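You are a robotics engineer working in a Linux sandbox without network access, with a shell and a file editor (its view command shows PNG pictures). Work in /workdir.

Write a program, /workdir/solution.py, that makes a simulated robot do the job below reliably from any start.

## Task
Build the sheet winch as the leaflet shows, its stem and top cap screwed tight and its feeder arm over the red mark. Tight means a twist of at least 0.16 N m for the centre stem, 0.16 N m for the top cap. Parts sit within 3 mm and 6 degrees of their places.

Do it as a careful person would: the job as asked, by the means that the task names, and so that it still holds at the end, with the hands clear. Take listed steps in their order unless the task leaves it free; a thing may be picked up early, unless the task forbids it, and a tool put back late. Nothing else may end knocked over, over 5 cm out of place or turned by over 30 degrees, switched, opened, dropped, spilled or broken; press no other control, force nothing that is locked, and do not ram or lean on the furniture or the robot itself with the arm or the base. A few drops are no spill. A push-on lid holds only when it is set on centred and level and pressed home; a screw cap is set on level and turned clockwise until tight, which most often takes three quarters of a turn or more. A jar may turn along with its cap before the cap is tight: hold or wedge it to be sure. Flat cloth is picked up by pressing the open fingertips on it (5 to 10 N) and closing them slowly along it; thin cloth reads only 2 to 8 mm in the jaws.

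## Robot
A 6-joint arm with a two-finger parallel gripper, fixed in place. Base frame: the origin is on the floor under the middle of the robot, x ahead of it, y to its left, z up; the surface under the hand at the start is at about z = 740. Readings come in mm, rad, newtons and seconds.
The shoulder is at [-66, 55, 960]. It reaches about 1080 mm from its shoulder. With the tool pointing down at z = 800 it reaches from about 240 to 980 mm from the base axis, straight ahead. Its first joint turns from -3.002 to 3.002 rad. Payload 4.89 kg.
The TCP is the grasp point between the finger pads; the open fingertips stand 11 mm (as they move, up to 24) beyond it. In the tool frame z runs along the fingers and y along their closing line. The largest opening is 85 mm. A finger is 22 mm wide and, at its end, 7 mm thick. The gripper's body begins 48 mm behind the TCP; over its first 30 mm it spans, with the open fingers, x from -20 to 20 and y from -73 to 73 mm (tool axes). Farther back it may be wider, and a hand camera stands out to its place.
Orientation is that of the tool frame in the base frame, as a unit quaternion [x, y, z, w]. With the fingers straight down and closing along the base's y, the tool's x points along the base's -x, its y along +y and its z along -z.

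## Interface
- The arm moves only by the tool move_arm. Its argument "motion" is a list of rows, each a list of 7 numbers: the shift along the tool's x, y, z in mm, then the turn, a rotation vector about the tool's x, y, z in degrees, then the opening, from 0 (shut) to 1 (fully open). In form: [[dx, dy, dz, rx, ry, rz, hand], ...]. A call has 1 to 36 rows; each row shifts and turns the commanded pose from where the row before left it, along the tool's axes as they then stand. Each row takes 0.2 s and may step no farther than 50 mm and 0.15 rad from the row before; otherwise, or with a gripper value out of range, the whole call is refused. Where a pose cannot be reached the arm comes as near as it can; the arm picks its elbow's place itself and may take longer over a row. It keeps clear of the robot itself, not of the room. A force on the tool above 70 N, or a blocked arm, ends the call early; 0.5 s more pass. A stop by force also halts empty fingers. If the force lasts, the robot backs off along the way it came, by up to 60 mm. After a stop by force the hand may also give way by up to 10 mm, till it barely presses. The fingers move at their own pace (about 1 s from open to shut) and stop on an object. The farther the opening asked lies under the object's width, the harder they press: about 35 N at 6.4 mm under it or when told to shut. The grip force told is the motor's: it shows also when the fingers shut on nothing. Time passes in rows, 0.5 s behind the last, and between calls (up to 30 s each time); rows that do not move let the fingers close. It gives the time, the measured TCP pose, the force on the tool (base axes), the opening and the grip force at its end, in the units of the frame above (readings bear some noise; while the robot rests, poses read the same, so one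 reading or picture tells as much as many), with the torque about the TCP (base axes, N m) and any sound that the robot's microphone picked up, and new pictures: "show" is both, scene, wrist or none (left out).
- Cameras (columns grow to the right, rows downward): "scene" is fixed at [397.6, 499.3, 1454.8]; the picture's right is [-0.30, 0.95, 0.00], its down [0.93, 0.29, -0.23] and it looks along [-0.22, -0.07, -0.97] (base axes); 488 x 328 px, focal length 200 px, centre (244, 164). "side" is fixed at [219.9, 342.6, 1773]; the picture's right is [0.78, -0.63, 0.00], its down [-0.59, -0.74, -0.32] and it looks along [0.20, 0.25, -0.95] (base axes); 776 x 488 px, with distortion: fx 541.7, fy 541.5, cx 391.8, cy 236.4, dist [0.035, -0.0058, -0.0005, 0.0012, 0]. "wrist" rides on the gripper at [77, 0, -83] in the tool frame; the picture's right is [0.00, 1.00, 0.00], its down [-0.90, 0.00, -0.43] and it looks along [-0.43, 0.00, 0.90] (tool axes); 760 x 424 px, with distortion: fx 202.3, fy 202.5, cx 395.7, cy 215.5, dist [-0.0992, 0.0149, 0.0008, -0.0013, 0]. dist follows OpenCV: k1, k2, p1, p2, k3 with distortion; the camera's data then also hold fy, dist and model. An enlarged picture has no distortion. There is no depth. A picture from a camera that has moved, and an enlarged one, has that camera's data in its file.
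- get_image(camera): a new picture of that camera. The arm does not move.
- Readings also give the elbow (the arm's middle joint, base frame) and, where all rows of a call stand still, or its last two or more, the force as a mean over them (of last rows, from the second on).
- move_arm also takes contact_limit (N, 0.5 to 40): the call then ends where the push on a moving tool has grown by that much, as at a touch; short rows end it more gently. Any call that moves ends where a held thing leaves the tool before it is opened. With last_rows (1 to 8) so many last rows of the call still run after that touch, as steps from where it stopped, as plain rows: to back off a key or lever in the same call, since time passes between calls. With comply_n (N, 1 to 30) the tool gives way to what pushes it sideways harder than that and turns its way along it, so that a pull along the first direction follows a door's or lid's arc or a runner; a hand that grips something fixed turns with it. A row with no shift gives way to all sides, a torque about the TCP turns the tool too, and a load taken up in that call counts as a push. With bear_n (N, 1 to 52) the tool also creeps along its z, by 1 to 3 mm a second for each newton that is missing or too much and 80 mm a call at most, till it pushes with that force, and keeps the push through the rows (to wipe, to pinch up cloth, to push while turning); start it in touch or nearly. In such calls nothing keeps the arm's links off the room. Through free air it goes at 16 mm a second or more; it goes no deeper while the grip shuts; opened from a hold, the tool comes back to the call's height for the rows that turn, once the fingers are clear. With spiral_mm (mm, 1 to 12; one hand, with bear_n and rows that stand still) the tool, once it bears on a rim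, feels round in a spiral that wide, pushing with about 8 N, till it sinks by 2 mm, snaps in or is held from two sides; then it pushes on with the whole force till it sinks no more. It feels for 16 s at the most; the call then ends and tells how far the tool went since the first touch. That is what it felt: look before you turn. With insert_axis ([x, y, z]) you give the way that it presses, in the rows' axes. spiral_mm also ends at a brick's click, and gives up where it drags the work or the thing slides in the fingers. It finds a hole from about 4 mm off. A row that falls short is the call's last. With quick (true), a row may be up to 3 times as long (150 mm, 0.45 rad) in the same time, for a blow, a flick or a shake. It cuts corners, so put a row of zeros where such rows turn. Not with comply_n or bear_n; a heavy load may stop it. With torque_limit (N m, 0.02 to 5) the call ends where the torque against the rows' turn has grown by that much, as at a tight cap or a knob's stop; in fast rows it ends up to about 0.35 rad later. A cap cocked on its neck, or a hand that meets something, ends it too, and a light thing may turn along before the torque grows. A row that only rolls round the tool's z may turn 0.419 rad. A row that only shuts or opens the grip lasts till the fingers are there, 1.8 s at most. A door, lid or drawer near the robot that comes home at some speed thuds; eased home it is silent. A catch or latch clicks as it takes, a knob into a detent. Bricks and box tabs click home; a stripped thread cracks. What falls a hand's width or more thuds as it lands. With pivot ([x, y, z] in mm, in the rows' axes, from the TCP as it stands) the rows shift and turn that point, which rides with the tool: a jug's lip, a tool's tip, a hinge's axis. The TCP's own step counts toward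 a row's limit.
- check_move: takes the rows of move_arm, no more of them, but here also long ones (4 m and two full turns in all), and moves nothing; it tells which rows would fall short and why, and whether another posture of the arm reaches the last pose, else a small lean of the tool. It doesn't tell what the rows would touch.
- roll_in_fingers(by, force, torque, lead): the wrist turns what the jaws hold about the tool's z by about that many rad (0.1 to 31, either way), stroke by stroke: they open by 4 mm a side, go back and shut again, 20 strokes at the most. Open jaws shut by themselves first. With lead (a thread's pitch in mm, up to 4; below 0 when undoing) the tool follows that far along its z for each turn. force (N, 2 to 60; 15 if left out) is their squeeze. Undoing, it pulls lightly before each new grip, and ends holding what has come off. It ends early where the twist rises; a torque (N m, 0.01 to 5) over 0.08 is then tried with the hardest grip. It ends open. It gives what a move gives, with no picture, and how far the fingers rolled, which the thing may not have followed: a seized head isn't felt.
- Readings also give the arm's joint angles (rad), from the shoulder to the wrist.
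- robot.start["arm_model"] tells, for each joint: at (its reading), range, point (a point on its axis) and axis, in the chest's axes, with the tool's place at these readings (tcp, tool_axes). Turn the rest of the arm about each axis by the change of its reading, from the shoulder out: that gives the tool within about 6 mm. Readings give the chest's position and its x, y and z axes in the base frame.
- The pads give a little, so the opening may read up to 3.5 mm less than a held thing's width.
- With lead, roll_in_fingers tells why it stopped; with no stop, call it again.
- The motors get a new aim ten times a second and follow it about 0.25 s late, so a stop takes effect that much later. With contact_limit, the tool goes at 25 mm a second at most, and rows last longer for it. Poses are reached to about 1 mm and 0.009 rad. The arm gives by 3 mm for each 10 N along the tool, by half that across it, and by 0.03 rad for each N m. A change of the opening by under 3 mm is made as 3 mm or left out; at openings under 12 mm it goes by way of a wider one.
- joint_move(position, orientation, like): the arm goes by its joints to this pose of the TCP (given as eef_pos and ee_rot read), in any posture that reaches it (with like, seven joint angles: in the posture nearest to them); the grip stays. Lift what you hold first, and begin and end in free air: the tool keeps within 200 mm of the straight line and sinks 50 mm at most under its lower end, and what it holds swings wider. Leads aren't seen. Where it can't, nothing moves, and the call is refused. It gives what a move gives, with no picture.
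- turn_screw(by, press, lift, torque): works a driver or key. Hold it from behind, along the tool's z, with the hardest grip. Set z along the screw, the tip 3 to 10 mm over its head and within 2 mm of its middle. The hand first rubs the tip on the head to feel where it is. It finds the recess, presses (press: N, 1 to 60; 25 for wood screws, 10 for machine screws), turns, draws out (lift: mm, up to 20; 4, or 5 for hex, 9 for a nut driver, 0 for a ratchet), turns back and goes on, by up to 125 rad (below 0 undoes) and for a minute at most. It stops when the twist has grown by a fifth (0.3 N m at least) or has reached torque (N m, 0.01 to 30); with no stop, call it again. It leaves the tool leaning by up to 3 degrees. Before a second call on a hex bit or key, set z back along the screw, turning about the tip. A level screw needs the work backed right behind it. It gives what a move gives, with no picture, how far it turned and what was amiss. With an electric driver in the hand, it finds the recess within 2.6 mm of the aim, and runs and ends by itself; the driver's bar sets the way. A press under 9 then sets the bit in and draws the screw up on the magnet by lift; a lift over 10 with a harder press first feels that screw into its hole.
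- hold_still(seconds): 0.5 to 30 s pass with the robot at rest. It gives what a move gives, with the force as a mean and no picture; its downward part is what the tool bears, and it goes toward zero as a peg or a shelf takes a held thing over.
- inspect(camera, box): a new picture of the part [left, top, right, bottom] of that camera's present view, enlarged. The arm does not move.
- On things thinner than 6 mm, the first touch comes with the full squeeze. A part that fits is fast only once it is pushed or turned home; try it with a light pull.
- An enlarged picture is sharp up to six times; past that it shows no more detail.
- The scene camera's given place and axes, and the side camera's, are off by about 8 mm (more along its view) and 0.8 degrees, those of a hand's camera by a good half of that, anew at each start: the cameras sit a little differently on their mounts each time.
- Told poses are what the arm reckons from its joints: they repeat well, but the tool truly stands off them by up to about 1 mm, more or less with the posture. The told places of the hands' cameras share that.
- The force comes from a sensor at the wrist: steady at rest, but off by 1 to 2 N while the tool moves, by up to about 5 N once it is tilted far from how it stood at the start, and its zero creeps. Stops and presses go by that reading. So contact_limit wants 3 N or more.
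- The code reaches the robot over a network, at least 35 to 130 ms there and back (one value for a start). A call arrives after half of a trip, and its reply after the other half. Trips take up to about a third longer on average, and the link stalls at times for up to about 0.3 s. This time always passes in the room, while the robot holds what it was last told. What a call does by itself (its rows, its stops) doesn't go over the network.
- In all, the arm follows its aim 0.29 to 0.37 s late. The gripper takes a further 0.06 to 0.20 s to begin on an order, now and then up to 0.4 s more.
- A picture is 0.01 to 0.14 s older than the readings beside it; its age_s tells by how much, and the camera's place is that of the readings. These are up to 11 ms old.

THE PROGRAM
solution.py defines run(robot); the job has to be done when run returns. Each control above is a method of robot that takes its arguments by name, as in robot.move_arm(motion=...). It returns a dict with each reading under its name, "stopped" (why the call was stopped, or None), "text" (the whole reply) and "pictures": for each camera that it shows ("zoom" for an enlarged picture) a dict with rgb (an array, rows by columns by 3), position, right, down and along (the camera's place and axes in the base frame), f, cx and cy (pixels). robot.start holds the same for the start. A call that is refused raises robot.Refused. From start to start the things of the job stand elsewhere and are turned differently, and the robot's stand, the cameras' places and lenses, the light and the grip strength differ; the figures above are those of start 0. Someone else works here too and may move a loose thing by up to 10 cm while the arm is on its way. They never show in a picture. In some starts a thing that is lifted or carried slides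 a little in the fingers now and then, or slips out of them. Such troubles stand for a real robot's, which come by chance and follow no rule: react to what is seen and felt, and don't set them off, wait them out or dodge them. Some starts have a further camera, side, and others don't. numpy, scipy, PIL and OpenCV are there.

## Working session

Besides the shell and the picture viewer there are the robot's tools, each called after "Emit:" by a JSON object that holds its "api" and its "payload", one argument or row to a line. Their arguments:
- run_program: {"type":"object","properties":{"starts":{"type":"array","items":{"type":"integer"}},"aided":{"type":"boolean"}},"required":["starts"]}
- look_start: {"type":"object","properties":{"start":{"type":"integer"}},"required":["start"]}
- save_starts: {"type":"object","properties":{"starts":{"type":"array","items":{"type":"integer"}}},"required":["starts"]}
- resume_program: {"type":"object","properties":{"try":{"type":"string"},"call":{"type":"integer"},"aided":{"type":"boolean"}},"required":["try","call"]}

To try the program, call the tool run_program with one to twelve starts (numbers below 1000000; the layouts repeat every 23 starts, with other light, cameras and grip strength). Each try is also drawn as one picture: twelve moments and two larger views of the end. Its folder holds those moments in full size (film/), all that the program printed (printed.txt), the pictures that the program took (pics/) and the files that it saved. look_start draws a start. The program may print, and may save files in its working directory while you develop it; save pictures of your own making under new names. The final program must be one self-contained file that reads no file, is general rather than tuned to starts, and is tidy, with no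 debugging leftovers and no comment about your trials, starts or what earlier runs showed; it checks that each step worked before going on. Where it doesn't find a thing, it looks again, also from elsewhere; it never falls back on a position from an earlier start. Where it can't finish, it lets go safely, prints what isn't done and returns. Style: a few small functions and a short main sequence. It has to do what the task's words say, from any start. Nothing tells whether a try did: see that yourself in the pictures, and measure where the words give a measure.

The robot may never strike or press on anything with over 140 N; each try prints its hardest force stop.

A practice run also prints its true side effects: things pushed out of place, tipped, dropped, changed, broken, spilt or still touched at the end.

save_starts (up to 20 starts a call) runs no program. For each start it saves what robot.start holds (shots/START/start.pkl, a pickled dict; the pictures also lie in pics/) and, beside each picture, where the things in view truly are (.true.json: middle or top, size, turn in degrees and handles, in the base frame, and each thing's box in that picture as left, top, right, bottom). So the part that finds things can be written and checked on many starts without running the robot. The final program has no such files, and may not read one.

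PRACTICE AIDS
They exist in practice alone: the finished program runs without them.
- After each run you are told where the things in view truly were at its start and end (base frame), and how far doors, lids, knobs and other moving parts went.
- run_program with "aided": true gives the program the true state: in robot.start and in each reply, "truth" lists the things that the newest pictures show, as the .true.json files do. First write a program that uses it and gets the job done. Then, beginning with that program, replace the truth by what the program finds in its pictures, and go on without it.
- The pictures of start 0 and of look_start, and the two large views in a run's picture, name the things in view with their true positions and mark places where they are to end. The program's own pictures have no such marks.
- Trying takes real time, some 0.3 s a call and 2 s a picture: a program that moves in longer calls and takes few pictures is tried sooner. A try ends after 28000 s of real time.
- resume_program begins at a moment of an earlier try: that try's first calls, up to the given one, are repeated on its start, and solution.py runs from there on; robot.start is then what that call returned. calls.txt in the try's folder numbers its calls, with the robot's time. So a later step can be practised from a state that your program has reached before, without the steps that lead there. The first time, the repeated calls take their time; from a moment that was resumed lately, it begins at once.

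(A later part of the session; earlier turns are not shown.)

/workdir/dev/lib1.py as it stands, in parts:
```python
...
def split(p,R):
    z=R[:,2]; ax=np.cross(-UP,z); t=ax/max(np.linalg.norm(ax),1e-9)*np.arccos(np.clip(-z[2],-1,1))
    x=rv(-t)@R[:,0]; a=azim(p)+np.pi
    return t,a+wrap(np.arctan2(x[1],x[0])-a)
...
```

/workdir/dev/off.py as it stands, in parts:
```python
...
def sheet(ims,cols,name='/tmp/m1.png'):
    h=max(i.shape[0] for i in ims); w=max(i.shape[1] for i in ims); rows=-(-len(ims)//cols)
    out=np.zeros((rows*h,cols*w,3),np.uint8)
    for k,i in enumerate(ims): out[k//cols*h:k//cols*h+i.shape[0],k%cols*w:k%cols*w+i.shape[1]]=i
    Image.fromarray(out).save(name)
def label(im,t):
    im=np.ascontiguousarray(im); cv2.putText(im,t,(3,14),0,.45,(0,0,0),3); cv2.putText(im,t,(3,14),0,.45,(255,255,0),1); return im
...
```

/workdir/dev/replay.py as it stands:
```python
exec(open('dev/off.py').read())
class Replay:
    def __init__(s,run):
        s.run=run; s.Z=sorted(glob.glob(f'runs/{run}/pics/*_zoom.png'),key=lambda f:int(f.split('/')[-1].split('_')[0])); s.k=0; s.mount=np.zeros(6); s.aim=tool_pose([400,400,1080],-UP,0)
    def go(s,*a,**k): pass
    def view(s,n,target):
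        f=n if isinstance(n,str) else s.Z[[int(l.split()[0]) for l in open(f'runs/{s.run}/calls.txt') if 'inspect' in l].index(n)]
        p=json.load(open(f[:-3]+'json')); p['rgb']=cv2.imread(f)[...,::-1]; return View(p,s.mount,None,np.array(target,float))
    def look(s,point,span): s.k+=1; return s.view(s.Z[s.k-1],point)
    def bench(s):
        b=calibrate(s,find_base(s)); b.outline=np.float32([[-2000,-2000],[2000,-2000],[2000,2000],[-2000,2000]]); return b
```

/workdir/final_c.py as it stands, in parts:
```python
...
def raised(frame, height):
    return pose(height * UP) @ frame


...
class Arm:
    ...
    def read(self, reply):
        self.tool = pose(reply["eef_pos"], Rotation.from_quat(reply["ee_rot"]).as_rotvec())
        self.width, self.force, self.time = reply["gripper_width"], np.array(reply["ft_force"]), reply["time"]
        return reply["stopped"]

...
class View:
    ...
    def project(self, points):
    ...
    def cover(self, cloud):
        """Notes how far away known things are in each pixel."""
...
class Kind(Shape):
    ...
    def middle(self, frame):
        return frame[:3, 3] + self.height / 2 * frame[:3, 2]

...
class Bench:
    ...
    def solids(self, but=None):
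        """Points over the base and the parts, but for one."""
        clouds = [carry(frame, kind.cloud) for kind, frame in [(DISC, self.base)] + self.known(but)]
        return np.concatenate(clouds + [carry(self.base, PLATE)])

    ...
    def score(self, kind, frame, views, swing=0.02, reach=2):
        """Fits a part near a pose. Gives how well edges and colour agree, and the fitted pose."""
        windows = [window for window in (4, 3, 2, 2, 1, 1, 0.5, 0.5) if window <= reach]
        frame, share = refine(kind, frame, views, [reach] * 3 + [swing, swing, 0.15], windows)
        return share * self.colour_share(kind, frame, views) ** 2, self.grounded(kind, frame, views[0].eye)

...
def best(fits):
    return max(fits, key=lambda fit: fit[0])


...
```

Emit:
{"api": "run_program", "payload": {
  "starts": [57,58,59,60,61,62,63,64,65,201,207,214]
}}

```text
start 57: the program ran to its end; ended at 1149 s after 580 calls; force stops 0; side effects: none; picture: runs/043_start57/film.png
truly, at the start (base frame, mm): gear pin middle [666.0, 518.0, 754.0], turned 114.0 degrees; winch gear middle [748.0, 486.0, 747.0], turned 146.0 degrees; gear pin middle [454.0, 942.0, 754.0], turned 82.0 degrees; winch gear middle [551.0, 586.0, 747.0], turned 35.0 degrees; main shaft middle [398.0, 773.0, 807.0], turned -46.0 degrees; drum washer middle [334.0, 541.0, 756.0], turned -56.0 degrees; roller bearing middle [182.0, 802.0, 750.0], turned 38.0 degrees; roller bearing middle [227.0, 575.0, 750.0], turned 62.0 degrees; bearing spacer middle [292.0, 650.0, 746.0], turned 80.0 degrees; ribbed drum middle [793.0, 358.0, 795.0], turned 134.0 degrees; lower jaw middle [637.0, 458.0, 744.0], turned 134.0 degrees; stripper ring middle [894.0, 424.0, 743.0], turned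 171.0 degrees; upper jaw middle [627.0, 303.0, 745.0], turned -132.0 degrees; feeder arm middle [632.0, 147.0, 744.0], turned -179.0 degrees; centre stem middle [574.0, 636.0, 760.0], turned -133.0 degrees; top cap middle [502.0, 277.0, 749.0], turned -137.0 degrees
truly, at the end (base frame, mm): gear pin middle [461.0, 516.0, 767.0], turned 40.0 degrees; winch gear middle [461.0, 516.0, 769.0], turned 88.0 degrees; gear pin middle [502.0, 474.0, 766.0], turned 128.0 degrees; winch gear middle [502.0, 474.0, 769.0], turned -22.0 degrees; main shaft middle [481.0, 496.0, 837.0], turned -59.0 degrees; drum washer middle [481.0, 495.0, 790.0], turned -74.0 degrees; roller bearing middle [481.0, 495.0, 802.0], turned 12.0 degrees; roller bearing middle [480.0, 495.0, 834.0], turned 34.0 degrees; bearing spacer middle [481.0, 495.0, 818.0], turned 65.0 degrees; ribbed drum middle [480.0, 495.0, 818.0], turned 152.0 degrees; lower jaw middle [480.0, 495.0, 854.0], turned 132.0 degrees; stripper ring middle [480.0, 495.0, 861.0], turned -173.0 degrees; upper jaw middle [480.0, 495.0, 869.0], turned -117.0 degrees; feeder arm middle [473.0, 488.0, 867.0], turned -45.0 degrees; centre stem middle [481.0, 495.0, 825.0], turned -137.0 degrees; top cap middle [481.0, 495.0, 892.0], turned -115.0 degrees
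Trying again: the lower jaw is not where it was.
The winch is built.

start 58: the program ran to its end; ended at 1199 s after 602 calls; force stops 0; side effects: none; picture: runs/043_start58/film.png
truly, at the start (base frame, mm): gear pin middle [583.0, 370.0, 754.0], turned 172.0 degrees; winch gear middle [468.0, 695.0, 747.0], turned 126.0 degrees; gear pin middle [200.0, 777.0, 754.0], turned 162.0 degrees; winch gear middle [272.0, 661.0, 747.0], turned 99.0 degrees; main shaft middle [300.0, 805.0, 807.0], turned -51.0 degrees; drum washer middle [296.0, 582.0, 756.0], turned -68.0 degrees; roller bearing middle [116.0, 821.0, 750.0], turned -178.0 degrees; roller bearing middle [179.0, 546.0, 750.0], turned 68.0 degrees; bearing spacer middle [176.0, 688.0, 746.0], turned -168.0 degrees; ribbed drum middle [747.0, 385.0, 795.0], turned -46.0 degrees; lower jaw middle [676.0, 191.0, 744.0], turned 174.0 degrees; stripper ring middle [821.0, 215.0, 743.0], turned 113.0 degrees; upper jaw middle [370.0, 381.0, 745.0], turned -23.0 degrees; feeder arm middle [671.0, 546.0, 744.0], turned -156.0 degrees; centre stem middle [334.0, 918.0, 760.0], turned 89.0 degrees; top cap middle [584.0, 635.0, 749.0], turned -102.0 degrees
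truly, at the end (base frame, mm): gear pin middle [466.0, 509.0, 766.0], turned 112.0 degrees; winch gear middle [424.0, 551.0, 769.0], turned -175.0 degrees; gear pin middle [424.0, 551.0, 766.0], turned 98.0 degrees; winch gear middle [466.0, 509.0, 769.0], turned 7.0 degrees; main shaft middle [445.0, 531.0, 837.0], turned -67.0 degrees; drum washer middle [445.0, 530.0, 790.0], turned -85.0 degrees; roller bearing middle [445.0, 531.0, 802.0], turned 148.0 degrees; roller bearing middle [445.0, 531.0, 834.0], turned 51.0 degrees; bearing spacer middle [445.0, 530.0, 818.0], turned 159.0 degrees; ribbed drum middle [445.0, 530.0, 818.0], turned -19.0 degrees; lower jaw middle [445.0, 530.0, 854.0], turned -142.0 degrees; stripper ring middle [444.0, 530.0, 861.0], turned 142.0 degrees; upper jaw middle [445.0, 530.0, 869.0], turned -10.0 degrees; feeder arm middle [438.0, 523.0, 867.0], turned -45.0 degrees; centre stem middle [445.0, 530.0, 825.0], turned -145.0 degrees; top cap middle [445.0, 530.0, 892.0], turned -91.0 degrees
Trying again: the arm was stopped on its way.
Trying again: the centre stem has to be taken another way.
The winch is built.

start 59: the program ran to its end; ended at 1235 s after 609 calls; force stops 0; side effects: none; picture: runs/043_start59/film.png
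truly, at the start (base frame, mm): gear pin middle [449.0, 133.0, 754.0], turned 91.0 degrees; winch gear middle [446.0, -127.0, 747.0], turned -3.0 degrees; gear pin middle [710.0, -5.0, 754.0], turned -80.0 degrees; winch gear middle [545.0, 365.0, 747.0], turned -41.0 degrees; main shaft middle [662.0, 181.0, 807.0], turned -81.0 degrees; drum washer middle [580.0, 66.0, 756.0], turned -92.0 degrees; roller bearing middle [899.0, 194.0, 750.0], turned -160.0 degrees; roller bearing middle [800.0, 348.0, 750.0], turned 19.0 degrees; bearing spacer middle [408.0, -51.0, 746.0], turned 84.0 degrees; ribbed drum middle [836.0, -411.0, 795.0], turned -38.0 degrees; lower jaw middle [480.0, -378.0, 744.0], turned 83.0 degrees; stripper ring middle [377.0, -523.0, 743.0], turned -22.0 degrees; upper jaw middle [648.0, -416.0, 745.0], turned -137.0 degrees; feeder arm middle [376.0, -162.0, 744.0], turned -111.0 degrees; centre stem middle [573.0, 283.0, 760.0], turned 114.0 degrees; top cap middle [702.0, -176.0, 749.0], turned -157.0 degrees
truly, at the end (base frame, mm): gear pin middle [590.0, -119.0, 766.0], turned 1.0 degrees; winch gear middle [591.0, -119.0, 769.0], turned -32.0 degrees; gear pin middle [590.0, -60.0, 766.0], turned -168.0 degrees; winch gear middle [590.0, -60.0, 769.0], turned -113.0 degrees; main shaft middle [590.0, -90.0, 837.0], turned -109.0 degrees; drum washer middle [589.0, -90.0, 790.0], turned -105.0 degrees; roller bearing middle [590.0, -90.0, 834.0], turned 175.0 degrees; roller bearing middle [591.0, -90.0, 802.0], turned -28.0 degrees; bearing spacer middle [590.0, -90.0, 818.0], turned 83.0 degrees; ribbed drum middle [591.0, -90.0, 818.0], turned -23.0 degrees; lower jaw middle [590.0, -90.0, 854.0], turned 113.0 degrees; stripper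 ring middle [590.0, -90.0, 861.0], turned 24.0 degrees; upper jaw middle [590.0, -90.0, 869.0], turned -108.0 degrees; feeder arm middle [580.0, -90.0, 867.0], turned -89.0 degrees; centre stem middle [590.0, -90.0, 825.0], turned -127.0 degrees; top cap middle [590.0, -90.0, 892.0], turned -150.0 degrees
Trying again: the arm was stopped on its way.
Trying again: the arm was stopped on its way.
Trying again: the arm was stopped on its way.
The winch is built.

start 60: the program ran to its end; ended at 1213 s after 584 calls; force stops 0; side effects: none; picture: runs/043_start60/film.png
truly, at the start (base frame, mm): gear pin middle [359.0, 811.0, 754.0], turned 11.0 degrees; winch gear middle [454.0, 662.0, 747.0], turned 19.0 degrees; gear pin middle [345.0, 849.0, 754.0], turned -107.0 degrees; winch gear middle [323.0, 596.0, 747.0], turned 154.0 degrees; main shaft middle [318.0, 753.0, 807.0], turned -59.0 degrees; drum washer middle [232.0, 609.0, 756.0], turned -45.0 degrees; roller bearing middle [135.0, 680.0, 750.0], turned 49.0 degrees; roller bearing middle [253.0, 526.0, 750.0], turned 16.0 degrees; bearing spacer middle [172.0, 872.0, 746.0], turned 133.0 degrees; ribbed drum middle [791.0, 372.0, 795.0], turned 92.0 degrees; lower jaw middle [483.0, 327.0, 744.0], turned -73.0 degrees; stripper ring middle [708.0, 245.0, 743.0], turned -120.0 degrees; upper jaw middle [513.0, 186.0, 745.0], turned -117.0 degrees; feeder arm middle [717.0, 140.0, 744.0], turned -28.0 degrees; centre stem middle [264.0, 905.0, 759.0], turned 80.0 degrees; top cap middle [558.0, 572.0, 749.0], turned -4.0 degrees
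truly, at the end (base frame, mm): gear pin middle [389.0, 516.0, 766.0], turned 41.0 degrees; winch gear middle [389.0, 515.0, 769.0], turned 77.0 degrees; gear pin middle [431.0, 473.0, 767.0], turned -77.0 degrees; winch gear middle [431.0, 473.0, 769.0], turned 79.0 degrees; main shaft middle [411.0, 495.0, 837.0], turned -76.0 degrees; drum washer middle [410.0, 495.0, 790.0], turned -65.0 degrees; roller bearing middle [409.0, 495.0, 802.0], turned 18.0 degrees; roller bearing middle [410.0, 495.0, 834.0], turned -3.0 degrees; bearing spacer middle [410.0, 495.0, 818.0], turned 104.0 degrees; ribbed drum middle [409.0, 495.0, 818.0], turned 122.0 degrees; lower jaw middle [409.0, 494.0, 854.0], turned -59.0 degrees; stripper ring middle [410.0, 495.0, 861.0], turned -91.0 degrees; upper jaw middle [409.0, 495.0, 869.0], turned -88.0 degrees; feeder arm middle [403.0, 488.0, 867.0], turned -44.0 degrees; centre stem middle [410.0, 495.0, 825.0], turned 169.0 degrees; top cap middle [410.0, 495.0, 892.0], turned 2.0 degrees
Trying again: the centre stem has to be taken another way.
Trying again: the red spacer is not where it was.
The winch is built.

start 61: the program ran to its end; ended at 1219 s after 594 calls; force stops 0; side effects: none; picture: runs/043_start61/film.png
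truly, at the start (base frame, mm): gear pin middle [521.0, 575.0, 754.0], turned 83.0 degrees; winch gear middle [97.0, 770.0, 747.0], turned 169.0 degrees; gear pin middle [340.0, 624.0, 754.0], turned 31.0 degrees; winch gear middle [290.0, 929.0, 747.0], turned -103.0 degrees; main shaft middle [370.0, 760.0, 807.0], turned -66.0 degrees; drum washer middle [267.0, 629.0, 756.0], turned -27.0 degrees; roller bearing middle [88.0, 585.0, 750.0], turned -70.0 degrees; roller bearing middle [426.0, 838.0, 750.0], turned 16.0 degrees; bearing spacer middle [32.0, 723.0, 746.0], turned -119.0 degrees; ribbed drum middle [736.0, 324.0, 795.0], turned 49.0 degrees; lower jaw middle [524.0, 340.0, 744.0], turned 90.0 degrees; stripper ring middle [656.0, 210.0, 743.0], turned -147.0 degrees; upper jaw middle [309.0, 318.0, 745.0], turned 55.0 degrees; feeder arm middle [650.0, 79.0, 744.0], turned 62.0 degrees; centre stem middle [6.0, 769.0, 764.0], turned 53.0 degrees; top cap middle [576.0, 530.0, 749.0], turned -154.0 degrees
truly, at the end (base frame, mm): gear pin middle [389.0, 516.0, 767.0], turned 173.0 degrees; winch gear middle [390.0, 516.0, 769.0], turned -161.0 degrees; gear pin middle [431.0, 474.0, 766.0], turned -74.0 degrees; winch gear middle [430.0, 474.0, 769.0], turned 171.0 degrees; main shaft middle [410.0, 495.0, 837.0], turned -81.0 degrees; drum washer middle [410.0, 495.0, 790.0], turned -40.0 degrees; roller bearing middle [410.0, 495.0, 802.0], turned 10.0 degrees; bearing spacer middle [410.0, 495.0, 818.0], turned -174.0 degrees; ribbed drum middle [410.0, 494.0, 818.0], turned 78.0 degrees; lower jaw middle [410.0, 494.0, 854.0], turned 104.0 degrees; stripper ring middle [410.0, 494.0, 861.0], turned -118.0 degrees; upper jaw middle [410.0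, 495.0, 869.0], turned 70.0 degrees; feeder arm middle [403.0, 487.0, 867.0], turned -45.0 degrees; centre stem middle [410.0, 495.0, 825.0], turned 111.0 degrees; top cap middle [410.0, 495.0, 892.0], turned -135.0 degrees; washer rest middle [267.0, 629.0, 747.0], turned -27.0 degrees
Trying again: the arm was stopped on its way.
Trying again: the top cap is not where it was.
The winch is built.

start 62: the program ran to its end; ended at 1301 s after 612 calls; force stops 0; side effects: none; picture: runs/043_start62/film.png
truly, at the start (base frame, mm): gear pin middle [944.0, 112.0, 754.0], turned -132.0 degrees; winch gear middle [597.0, 135.0, 747.0], turned -29.0 degrees; gear pin middle [545.0, 287.0, 754.0], turned -60.0 degrees; winch gear middle [1001.0, 432.0, 747.0], turned 7.0 degrees; main shaft middle [808.0, 415.0, 807.0], turned -95.0 degrees; drum washer middle [717.0, 289.0, 756.0], turned -80.0 degrees; roller bearing middle [883.0, 225.0, 750.0], turned -116.0 degrees; roller bearing middle [628.0, 524.0, 750.0], turned -125.0 degrees; bearing spacer middle [661.0, 377.0, 746.0], turned -157.0 degrees; ribbed drum middle [935.0, -180.0, 795.0], turned -88.0 degrees; lower jaw middle [791.0, -150.0, 744.0], turned 20.0 degrees; stripper ring middle [896.0, 13.0, 743.0], turned -103.0 degrees; upper jaw middle [744.0, 0.0, 745.0], turned -132.0 degrees; feeder arm middle [619.0, -132.0, 744.0], turned -30.0 degrees; centre stem middle [851.0, 489.0, 765.0], turned -96.0 degrees; top cap middle [494.0, 64.0, 749.0], turned -128.0 degrees
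truly, at the end (base frame, mm): gear pin middle [740.0, 130.0, 767.0], turned -43.0 degrees; winch gear middle [740.0, 130.0, 769.0], turned 45.0 degrees; gear pin middle [740.0, 189.0, 766.0], turned 0.0 degrees; winch gear middle [740.0, 189.0, 769.0], turned 47.0 degrees; main shaft middle [741.0, 160.0, 837.0], turned -113.0 degrees; drum washer middle [740.0, 160.0, 790.0], turned -97.0 degrees; roller bearing middle [740.0, 160.0, 834.0], turned -117.0 degrees; roller bearing middle [740.0, 160.0, 802.0], turned -159.0 degrees; bearing spacer middle [740.0, 160.0, 818.0], turned -178.0 degrees; ribbed drum middle [740.0, 160.0, 818.0], turned -59.0 degrees; lower jaw middle [740.0, 160.0, 854.0], turned 44.0 degrees; stripper ring middle [740.0, 160.0, 861.0], turned -90.0 degrees; upper jaw middle [739.0, 160.0, 869.0], turned -121.0 degrees; feeder arm middle [730.0, 161.0, 867.0], turned -90.0 degrees; centre stem middle [740.0, 160.0, 825.0], turned -94.0 degrees; top cap middle [740.0, 160.0, 892.0], turned -98.0 degrees
Trying again: the gear would not go on.
Trying again: the fingers did not get hold of the centre stem.
Trying again: the centre stem has to be taken another way.
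The winch is built.

start 63: the program ran to its end; ended at 1141 s after 560 calls; force stops 0; side effects: none; picture: runs/043_start63/film.png
truly, at the start (base frame, mm): gear pin middle [545.0, 371.0, 754.0], turned 169.0 degrees; winch gear middle [479.0, 934.0, 747.0], turned -171.0 degrees; gear pin middle [347.0, 711.0, 754.0], turned 112.0 degrees; winch gear middle [408.0, 665.0, 747.0], turned 111.0 degrees; main shaft middle [417.0, 767.0, 807.0], turned -34.0 degrees; drum washer middle [337.0, 624.0, 756.0], turned -58.0 degrees; roller bearing middle [333.0, 961.0, 750.0], turned -138.0 degrees; roller bearing middle [513.0, 844.0, 750.0], turned 35.0 degrees; bearing spacer middle [293.0, 687.0, 746.0], turned 106.0 degrees; ribbed drum middle [866.0, 370.0, 795.0], turned 179.0 degrees; lower jaw middle [362.0, 468.0, 744.0], turned 13.0 degrees; stripper ring middle [726.0, 611.0, 743.0], turned 91.0 degrees; upper jaw middle [660.0, 330.0, 745.0], turned 170.0 degrees; feeder arm middle [711.0, 249.0, 744.0], turned 136.0 degrees; centre stem middle [226.0, 713.0, 760.0], turned -14.0 degrees; top cap middle [584.0, 690.0, 749.0], turned 127.0 degrees
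truly, at the end (base frame, mm): gear pin middle [495.0, 551.0, 766.0], turned 109.0 degrees; winch gear middle [495.0, 551.0, 769.0], turned 115.0 degrees; gear pin middle [537.0, 509.0, 766.0], turned 8.0 degrees; winch gear middle [536.0, 509.0, 769.0], turned 33.0 degrees; main shaft middle [516.0, 531.0, 837.0], turned -50.0 degrees; drum washer middle [516.0, 530.0, 790.0], turned -73.0 degrees; roller bearing middle [516.0, 531.0, 834.0], turned -166.0 degrees; roller bearing middle [516.0, 530.0, 802.0], turned 21.0 degrees; bearing spacer middle [516.0, 530.0, 818.0], turned 91.0 degrees; ribbed drum middle [516.0, 530.0, 818.0], turned -166.0 degrees; lower jaw middle [516.0, 529.0, 854.0], turned 12.0 degrees; stripper ring middle [516.0, 530.0, 861.0], turned 92.0 degrees; upper jaw middle [516.0, 529.0, 869.0], turned -175.0 degrees; feeder arm middle [509.0, 523.0, 867.0], turned -45.0 degrees; centre stem middle [516.0, 530.0, 825.0], turned -124.0 degrees; top cap middle [516.0, 530.0, 892.0], turned 139.0 degrees
The winch is built.

start 64: the program ran to its end; ended at 1128 s after 560 calls; force stops 0; side effects: none; picture: runs/043_start64/film.png
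truly, at the start (base frame, mm): gear pin middle [318.0, 502.0, 754.0], turned 19.0 degrees; winch gear middle [429.0, 478.0, 747.0], turned 46.0 degrees; gear pin middle [241.0, 557.0, 754.0], turned -108.0 degrees; winch gear middle [329.0, 942.0, 747.0], turned 141.0 degrees; main shaft middle [272.0, 813.0, 807.0], turned -43.0 degrees; drum washer middle [251.0, 729.0, 756.0], turned -37.0 degrees; roller bearing middle [78.0, 737.0, 750.0], turned 153.0 degrees; roller bearing middle [137.0, 694.0, 750.0], turned -103.0 degrees; bearing spacer middle [181.0, 606.0, 746.0], turned 37.0 degrees; ribbed drum middle [832.0, 518.0, 795.0], turned -175.0 degrees; lower jaw middle [499.0, 361.0, 744.0], turned -165.0 degrees; stripper ring middle [623.0, 196.0, 743.0], turned 123.0 degrees; upper jaw middle [569.0, 289.0, 745.0], turned 43.0 degrees; feeder arm middle [499.0, 731.0, 744.0], turned -150.0 degrees; centre stem middle [10.0, 791.0, 760.0], turned -171.0 degrees; top cap middle [388.0, 379.0, 749.0], turned 28.0 degrees
truly, at the end (base frame, mm): gear pin middle [395.0, 580.0, 766.0], turned 109.0 degrees; winch gear middle [355.0, 623.0, 769.0], turned 122.0 degrees; winch gear middle [395.0, 580.0, 769.0], turned 80.0 degrees; main shaft middle [375.0, 601.0, 837.0], turned -57.0 degrees; drum washer middle [375.0, 601.0, 790.0], turned -55.0 degrees; roller bearing middle [375.0, 601.0, 834.0], turned 124.0 degrees; roller bearing middle [375.0, 601.0, 802.0], turned -133.0 degrees; bearing spacer middle [375.0, 601.0, 818.0], turned 22.0 degrees; ribbed drum middle [376.0, 601.0, 818.0], turned -145.0 degrees; lower jaw middle [375.0, 601.0, 854.0], turned -136.0 degrees; stripper ring middle [376.0, 601.0, 861.0], turned 167.0 degrees; upper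 jaw middle [375.0, 601.0, 869.0], turned 72.0 degrees; feeder arm middle [367.0, 594.0, 867.0], turned -45.0 degrees; centre stem middle [375.0, 601.0, 825.0], turned -175.0 degrees; top cap middle [375.0, 601.0, 892.0], turned 53.0 degrees; washer rest middle [251.0, 729.0, 747.0], turned -37.0 degrees
Trying again: the centre stem has to be taken another way.
The winch is built.

start 65: the program ran to its end; ended at 1259 s after 560 calls; force stops 0; side effects: none; picture: runs/043_start65/film.png
truly, at the start (base frame, mm): gear pin middle [433.0, 459.0, 754.0], turned 52.0 degrees; winch gear middle [22.0, 899.0, 747.0], turned 48.0 degrees; gear pin middle [463.0, 560.0, 754.0], turned 19.0 degrees; winch gear middle [304.0, 855.0, 747.0], turned 43.0 degrees; main shaft middle [206.0, 762.0, 807.0], turned -40.0 degrees; drum washer middle [175.0, 596.0, 756.0], turned -38.0 degrees; roller bearing middle [391.0, 646.0, 750.0], turned -63.0 degrees; roller bearing middle [2.0, 807.0, 750.0], turned -78.0 degrees; bearing spacer middle [10.0, 554.0, 746.0], turned 26.0 degrees; ribbed drum middle [668.0, 355.0, 795.0], turned 55.0 degrees; lower jaw middle [235.0, 311.0, 744.0], turned 113.0 degrees; stripper ring middle [448.0, 391.0, 743.0], turned -22.0 degrees; upper jaw middle [398.0, 170.0, 745.0], turned 154.0 degrees; feeder arm middle [569.0, 273.0, 744.0], turned 49.0 degrees; centre stem middle [150.0, 685.0, 760.0], turned 114.0 degrees; top cap middle [476.0, 623.0, 749.0], turned 130.0 degrees
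truly, at the end (base frame, mm): gear pin middle [325.0, 509.0, 766.0], turned 142.0 degrees; winch gear middle [325.0, 509.0, 769.0], turned 78.0 degrees; gear pin middle [283.0, 551.0, 766.0], turned 108.0 degrees; winch gear middle [284.0, 551.0, 769.0], turned 90.0 degrees; main shaft middle [304.0, 531.0, 837.0], turned -57.0 degrees; drum washer middle [304.0, 530.0, 790.0], turned -56.0 degrees; roller bearing middle [304.0, 531.0, 834.0], turned -62.0 degrees; roller bearing middle [304.0, 531.0, 802.0], turned -109.0 degrees; bearing spacer middle [304.0, 530.0, 818.0], turned -5.0 degrees; ribbed drum middle [304.0, 531.0, 818.0], turned 87.0 degrees; lower jaw middle [304.0, 530.0, 854.0], turned 125.0 degrees; stripper ring middle [304.0, 530.0, 861.0], turned -9.0 degrees; upper jaw middle [304.0, 530.0, 869.0], turned -160.0 degrees; feeder arm middle [297.0, 524.0, 867.0], turned -45.0 degrees; centre stem middle [304.0, 530.0, 825.0], turned -87.0 degrees; top cap middle [304.0, 530.0, 892.0], turned 138.0 degrees
Trying again: the arm was stopped on its way.
The winch is built.

start 201: the program ran to its end; ended at 1175 s after 573 calls; force stops 0; side effects: none; picture: runs/043_start201/film.png
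truly, at the start (base frame, mm): gear pin middle [545.0, 371.0, 754.0], turned 169.0 degrees; winch gear middle [479.0, 934.0, 747.0], turned -171.0 degrees; gear pin middle [347.0, 711.0, 754.0], turned 112.0 degrees; winch gear middle [408.0, 665.0, 747.0], turned 111.0 degrees; main shaft middle [417.0, 767.0, 807.0], turned -34.0 degrees; drum washer middle [337.0, 624.0, 756.0], turned -58.0 degrees; roller bearing middle [333.0, 961.0, 750.0], turned -138.0 degrees; roller bearing middle [513.0, 844.0, 750.0], turned 35.0 degrees; bearing spacer middle [293.0, 687.0, 746.0], turned 106.0 degrees; ribbed drum middle [866.0, 370.0, 795.0], turned 179.0 degrees; lower jaw middle [362.0, 468.0, 744.0], turned 13.0 degrees; stripper ring middle [726.0, 611.0, 743.0], turned 91.0 degrees; upper jaw middle [660.0, 330.0, 745.0], turned 170.0 degrees; feeder arm middle [711.0, 249.0, 744.0], turned 136.0 degrees; centre stem middle [226.0, 713.0, 760.0], turned -14.0 degrees; top cap middle [584.0, 690.0, 749.0], turned 127.0 degrees
truly, at the end (base frame, mm): gear pin middle [537.0, 510.0, 766.0], turned 95.0 degrees; winch gear middle [537.0, 510.0, 769.0], turned 99.0 degrees; gear pin middle [496.0, 551.0, 766.0], turned 7.0 degrees; winch gear middle [496.0, 551.0, 769.0], turned 36.0 degrees; main shaft middle [517.0, 530.0, 837.0], turned -49.0 degrees; drum washer middle [516.0, 530.0, 790.0], turned -83.0 degrees; roller bearing middle [516.0, 530.0, 802.0], turned -167.0 degrees; roller bearing middle [516.0, 531.0, 834.0], turned 21.0 degrees; bearing spacer middle [516.0, 530.0, 818.0], turned 93.0 degrees; ribbed drum middle [516.0, 531.0, 818.0], turned -152.0 degrees; lower jaw middle [515.0, 530.0, 854.0], turned 12.0 degrees; stripper ring middle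 [516.0, 530.0, 861.0], turned 91.0 degrees; upper jaw middle [516.0, 531.0, 869.0], turned -175.0 degrees; feeder arm middle [509.0, 523.0, 867.0], turned -45.0 degrees; centre stem middle [516.0, 530.0, 825.0], turned -125.0 degrees; top cap middle [516.0, 530.0, 892.0], turned 132.0 degrees
The winch is built.

start 207: the program ran to its end; ended at 1142 s after 543 calls; force stops 0; side effects: none; picture: runs/043_start207/film.png
truly, at the start (base frame, mm): gear pin middle [430.0, 892.0, 754.0], turned -103.0 degrees; winch gear middle [230.0, 557.0, 747.0], turned -134.0 degrees; gear pin middle [352.0, 534.0, 754.0], turned 144.0 degrees; winch gear middle [322.0, 776.0, 747.0], turned -45.0 degrees; main shaft middle [266.0, 921.0, 807.0], turned -36.0 degrees; drum washer middle [243.0, 729.0, 756.0], turned -36.0 degrees; roller bearing middle [179.0, 837.0, 750.0], turned -171.0 degrees; roller bearing middle [191.0, 621.0, 750.0], turned 74.0 degrees; bearing spacer middle [96.0, 905.0, 746.0], turned 125.0 degrees; ribbed drum middle [615.0, 323.0, 795.0], turned -33.0 degrees; lower jaw middle [501.0, 470.0, 744.0], turned -175.0 degrees; stripper ring middle [644.0, 524.0, 743.0], turned -140.0 degrees; upper jaw middle [481.0, 818.0, 745.0], turned -38.0 degrees; feeder arm middle [379.0, 400.0, 744.0], turned 132.0 degrees; centre stem middle [245.0, 812.0, 760.0], turned 145.0 degrees; top cap middle [310.0, 495.0, 749.0], turned -178.0 degrees
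truly, at the end (base frame, mm): gear pin middle [354.0, 692.0, 766.0], turned -27.0 degrees; winch gear middle [354.0, 693.0, 769.0], turned -89.0 degrees; gear pin middle [396.0, 650.0, 766.0], turned -140.0 degrees; winch gear middle [395.0, 650.0, 769.0], turned -30.0 degrees; main shaft middle [375.0, 673.0, 837.0], turned -50.0 degrees; drum washer middle [375.0, 673.0, 790.0], turned -47.0 degrees; roller bearing middle [375.0, 671.0, 802.0], turned 176.0 degrees; roller bearing middle [374.0, 671.0, 834.0], turned 61.0 degrees; bearing spacer middle [375.0, 671.0, 818.0], turned 99.0 degrees; ribbed drum middle [374.0, 671.0, 818.0], turned -3.0 degrees; lower jaw middle [375.0, 671.0, 854.0], turned -160.0 degrees; stripper ring middle [375.0, 672.0, 861.0], turned -111.0 degrees; upper jaw middle [374.0, 672.0, 869.0], turned -38.0 degrees; feeder arm middle [368.0, 665.0, 867.0], turned -45.0 degrees; centre stem middle [375.0, 672.0, 825.0], turned 126.0 degrees; top cap middle [375.0, 672.0, 892.0], turned -166.0 degrees
Trying again: the arm was stopped on its way.
The winch is built.

start 214: the program ran to its end; ended at 1115 s after 549 calls; force stops 0; side effects: none; picture: runs/043_start214/film.png
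truly, at the start (base frame, mm): gear pin middle [485.0, 656.0, 754.0], turned -155.0 degrees; winch gear middle [307.0, 443.0, 747.0], turned -44.0 degrees; gear pin middle [256.0, 400.0, 754.0], turned -52.0 degrees; winch gear middle [142.0, 438.0, 747.0], turned 59.0 degrees; main shaft middle [355.0, 720.0, 807.0], turned -44.0 degrees; drum washer middle [263.0, 522.0, 756.0], turned -54.0 degrees; roller bearing middle [111.0, 740.0, 750.0], turned -55.0 degrees; roller bearing middle [358.0, 907.0, 750.0], turned -84.0 degrees; bearing spacer middle [434.0, 754.0, 746.0], turned -151.0 degrees; ribbed drum middle [836.0, 328.0, 795.0], turned -116.0 degrees; lower jaw middle [582.0, 138.0, 744.0], turned 6.0 degrees; stripper ring middle [544.0, 299.0, 743.0], turned -55.0 degrees; upper jaw middle [369.0, 341.0, 745.0], turned 6.0 degrees; feeder arm middle [473.0, 234.0, 744.0], turned 64.0 degrees; centre stem middle [311.0, 544.0, 760.0], turned 25.0 degrees; top cap middle [607.0, 474.0, 749.0], turned -88.0 degrees
truly, at the end (base frame, mm): gear pin middle [425.0, 481.0, 766.0], turned 145.0 degrees; winch gear middle [466.0, 439.0, 769.0], turned -118.0 degrees; gear pin middle [466.0, 439.0, 766.0], turned -142.0 degrees; winch gear middle [424.0, 481.0, 769.0], turned -16.0 degrees; main shaft middle [446.0, 460.0, 837.0], turned -59.0 degrees; drum washer middle [445.0, 460.0, 790.0], turned -69.0 degrees; roller bearing middle [445.0, 460.0, 802.0], turned -99.0 degrees; roller bearing middle [445.0, 460.0, 834.0], turned -112.0 degrees; bearing spacer middle [445.0, 459.0, 818.0], turned -167.0 degrees; ribbed drum middle [445.0, 460.0, 818.0], turned -87.0 degrees; lower jaw middle [445.0, 459.0, 854.0], turned 36.0 degrees; stripper ring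 middle [445.0, 460.0, 861.0], turned -40.0 degrees; upper jaw middle [445.0, 460.0, 869.0], turned 6.0 degrees; feeder arm middle [439.0, 453.0, 867.0], turned -46.0 degrees; centre stem middle [445.0, 460.0, 825.0], turned 44.0 degrees; top cap middle [445.0, 460.0, 892.0], turned -65.0 degrees
The winch is built.
```

```bash
cd /workdir && cat > dev/t57.py <<'EOF'
exec(open('dev/replay.py').read())
ims=[]
for run in sys.argv[1:]:
    r=Replay(run); b=r.bench(); N=[int(l.split()[0]) for l in open(f'runs/{run}/calls.txt') if 'inspect' in l]; j=0
    for n in N[r.k+12:]:
        if j>9 or not (n+2 in N and n+4 in N): continue
        part=b.parts[j]; k=part.kind; mid=k.middle(part.seat); V=[r.view(n+2,mid),r.view(n+4,mid)]
        if max(np.linalg.norm(v.project(mid[None])[0]-[380,212]) for v in V)>45: continue
        for v in V: v.cover(b.solids())
        s,F=best(b.score(k,raised(part.seat,lift),V) for lift in (0,4,8))
        if s>0.28 and (k.middle(F)-mid)[2]<4.5:
            part.frame=part.seat; j+=1
            if j==10: ims.append(label(np.uint8(V[1].rgb[:,170:590]),run))
sheet(ims,3)
EOF
OMP_NUM_THREADS=1 python3 dev/t57.py 043_start61 043_start64 041_start53
```

```text
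(no output)
```

View /tmp/m1.png

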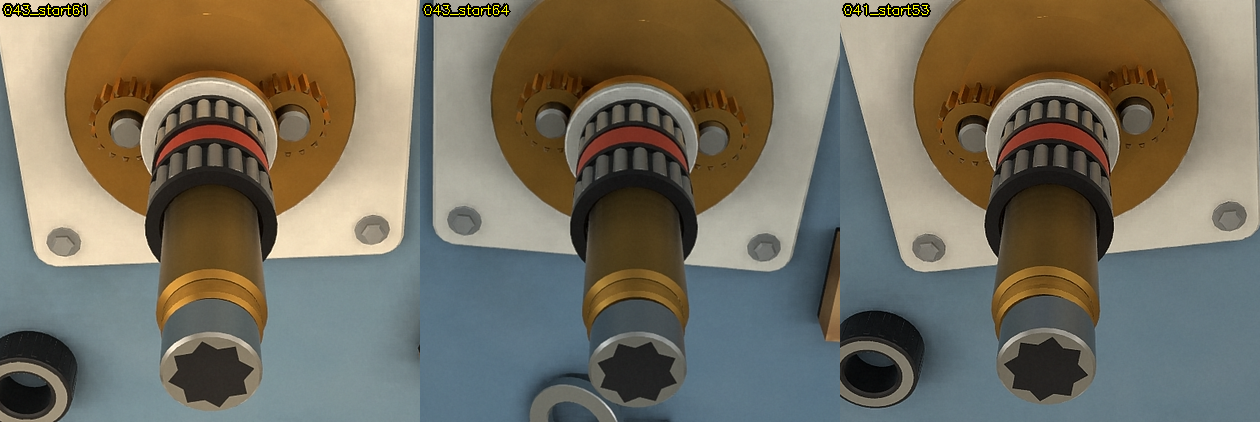

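```bash
cd /workdir && cmp solution.py final_c.py && echo same && wc -l solution.py && python -m py_compile solution.py && echo compiled && cat dev/t57.py && grep -nE "open\(|pickle|np\.load|imread|imwrite|truth|\.save\(" solution.py
```

```text
same
1501 solution.py
compiled
exec(open('dev/replay.py').read())
ims=[]
for run in sys.argv[1:]:
    r=Replay(run); b=r.bench(); N=[int(l.split()[0]) for l in open(f'runs/{run}/calls.txt') if 'inspect' in l]; j=0
    for n in N[r.k+12:]:
        if j>9 or not (n+2 in N and n+4 in N): continue
        part=b.parts[j]; k=part.kind; mid=k.middle(part.seat); V=[r.view(n+2,mid),r.view(n+4,mid)]
        if max(np.linalg.norm(v.project(mid[None])[0]-[380,212]) for v in V)>45: continue
        for v in V: v.cover(b.solids())
        s,F=best(b.score(k,raised(part.seat,lift),V) for lift in (0,4,8))
        if s>0.28 and (k.middle(F)-mid)[2]<4.5:
            part.frame=part.seat; j+=1
            if j==10: ims.append(label(np.uint8(V[1].rgb[:,170:590]),run))
sheet(ims,3)
```

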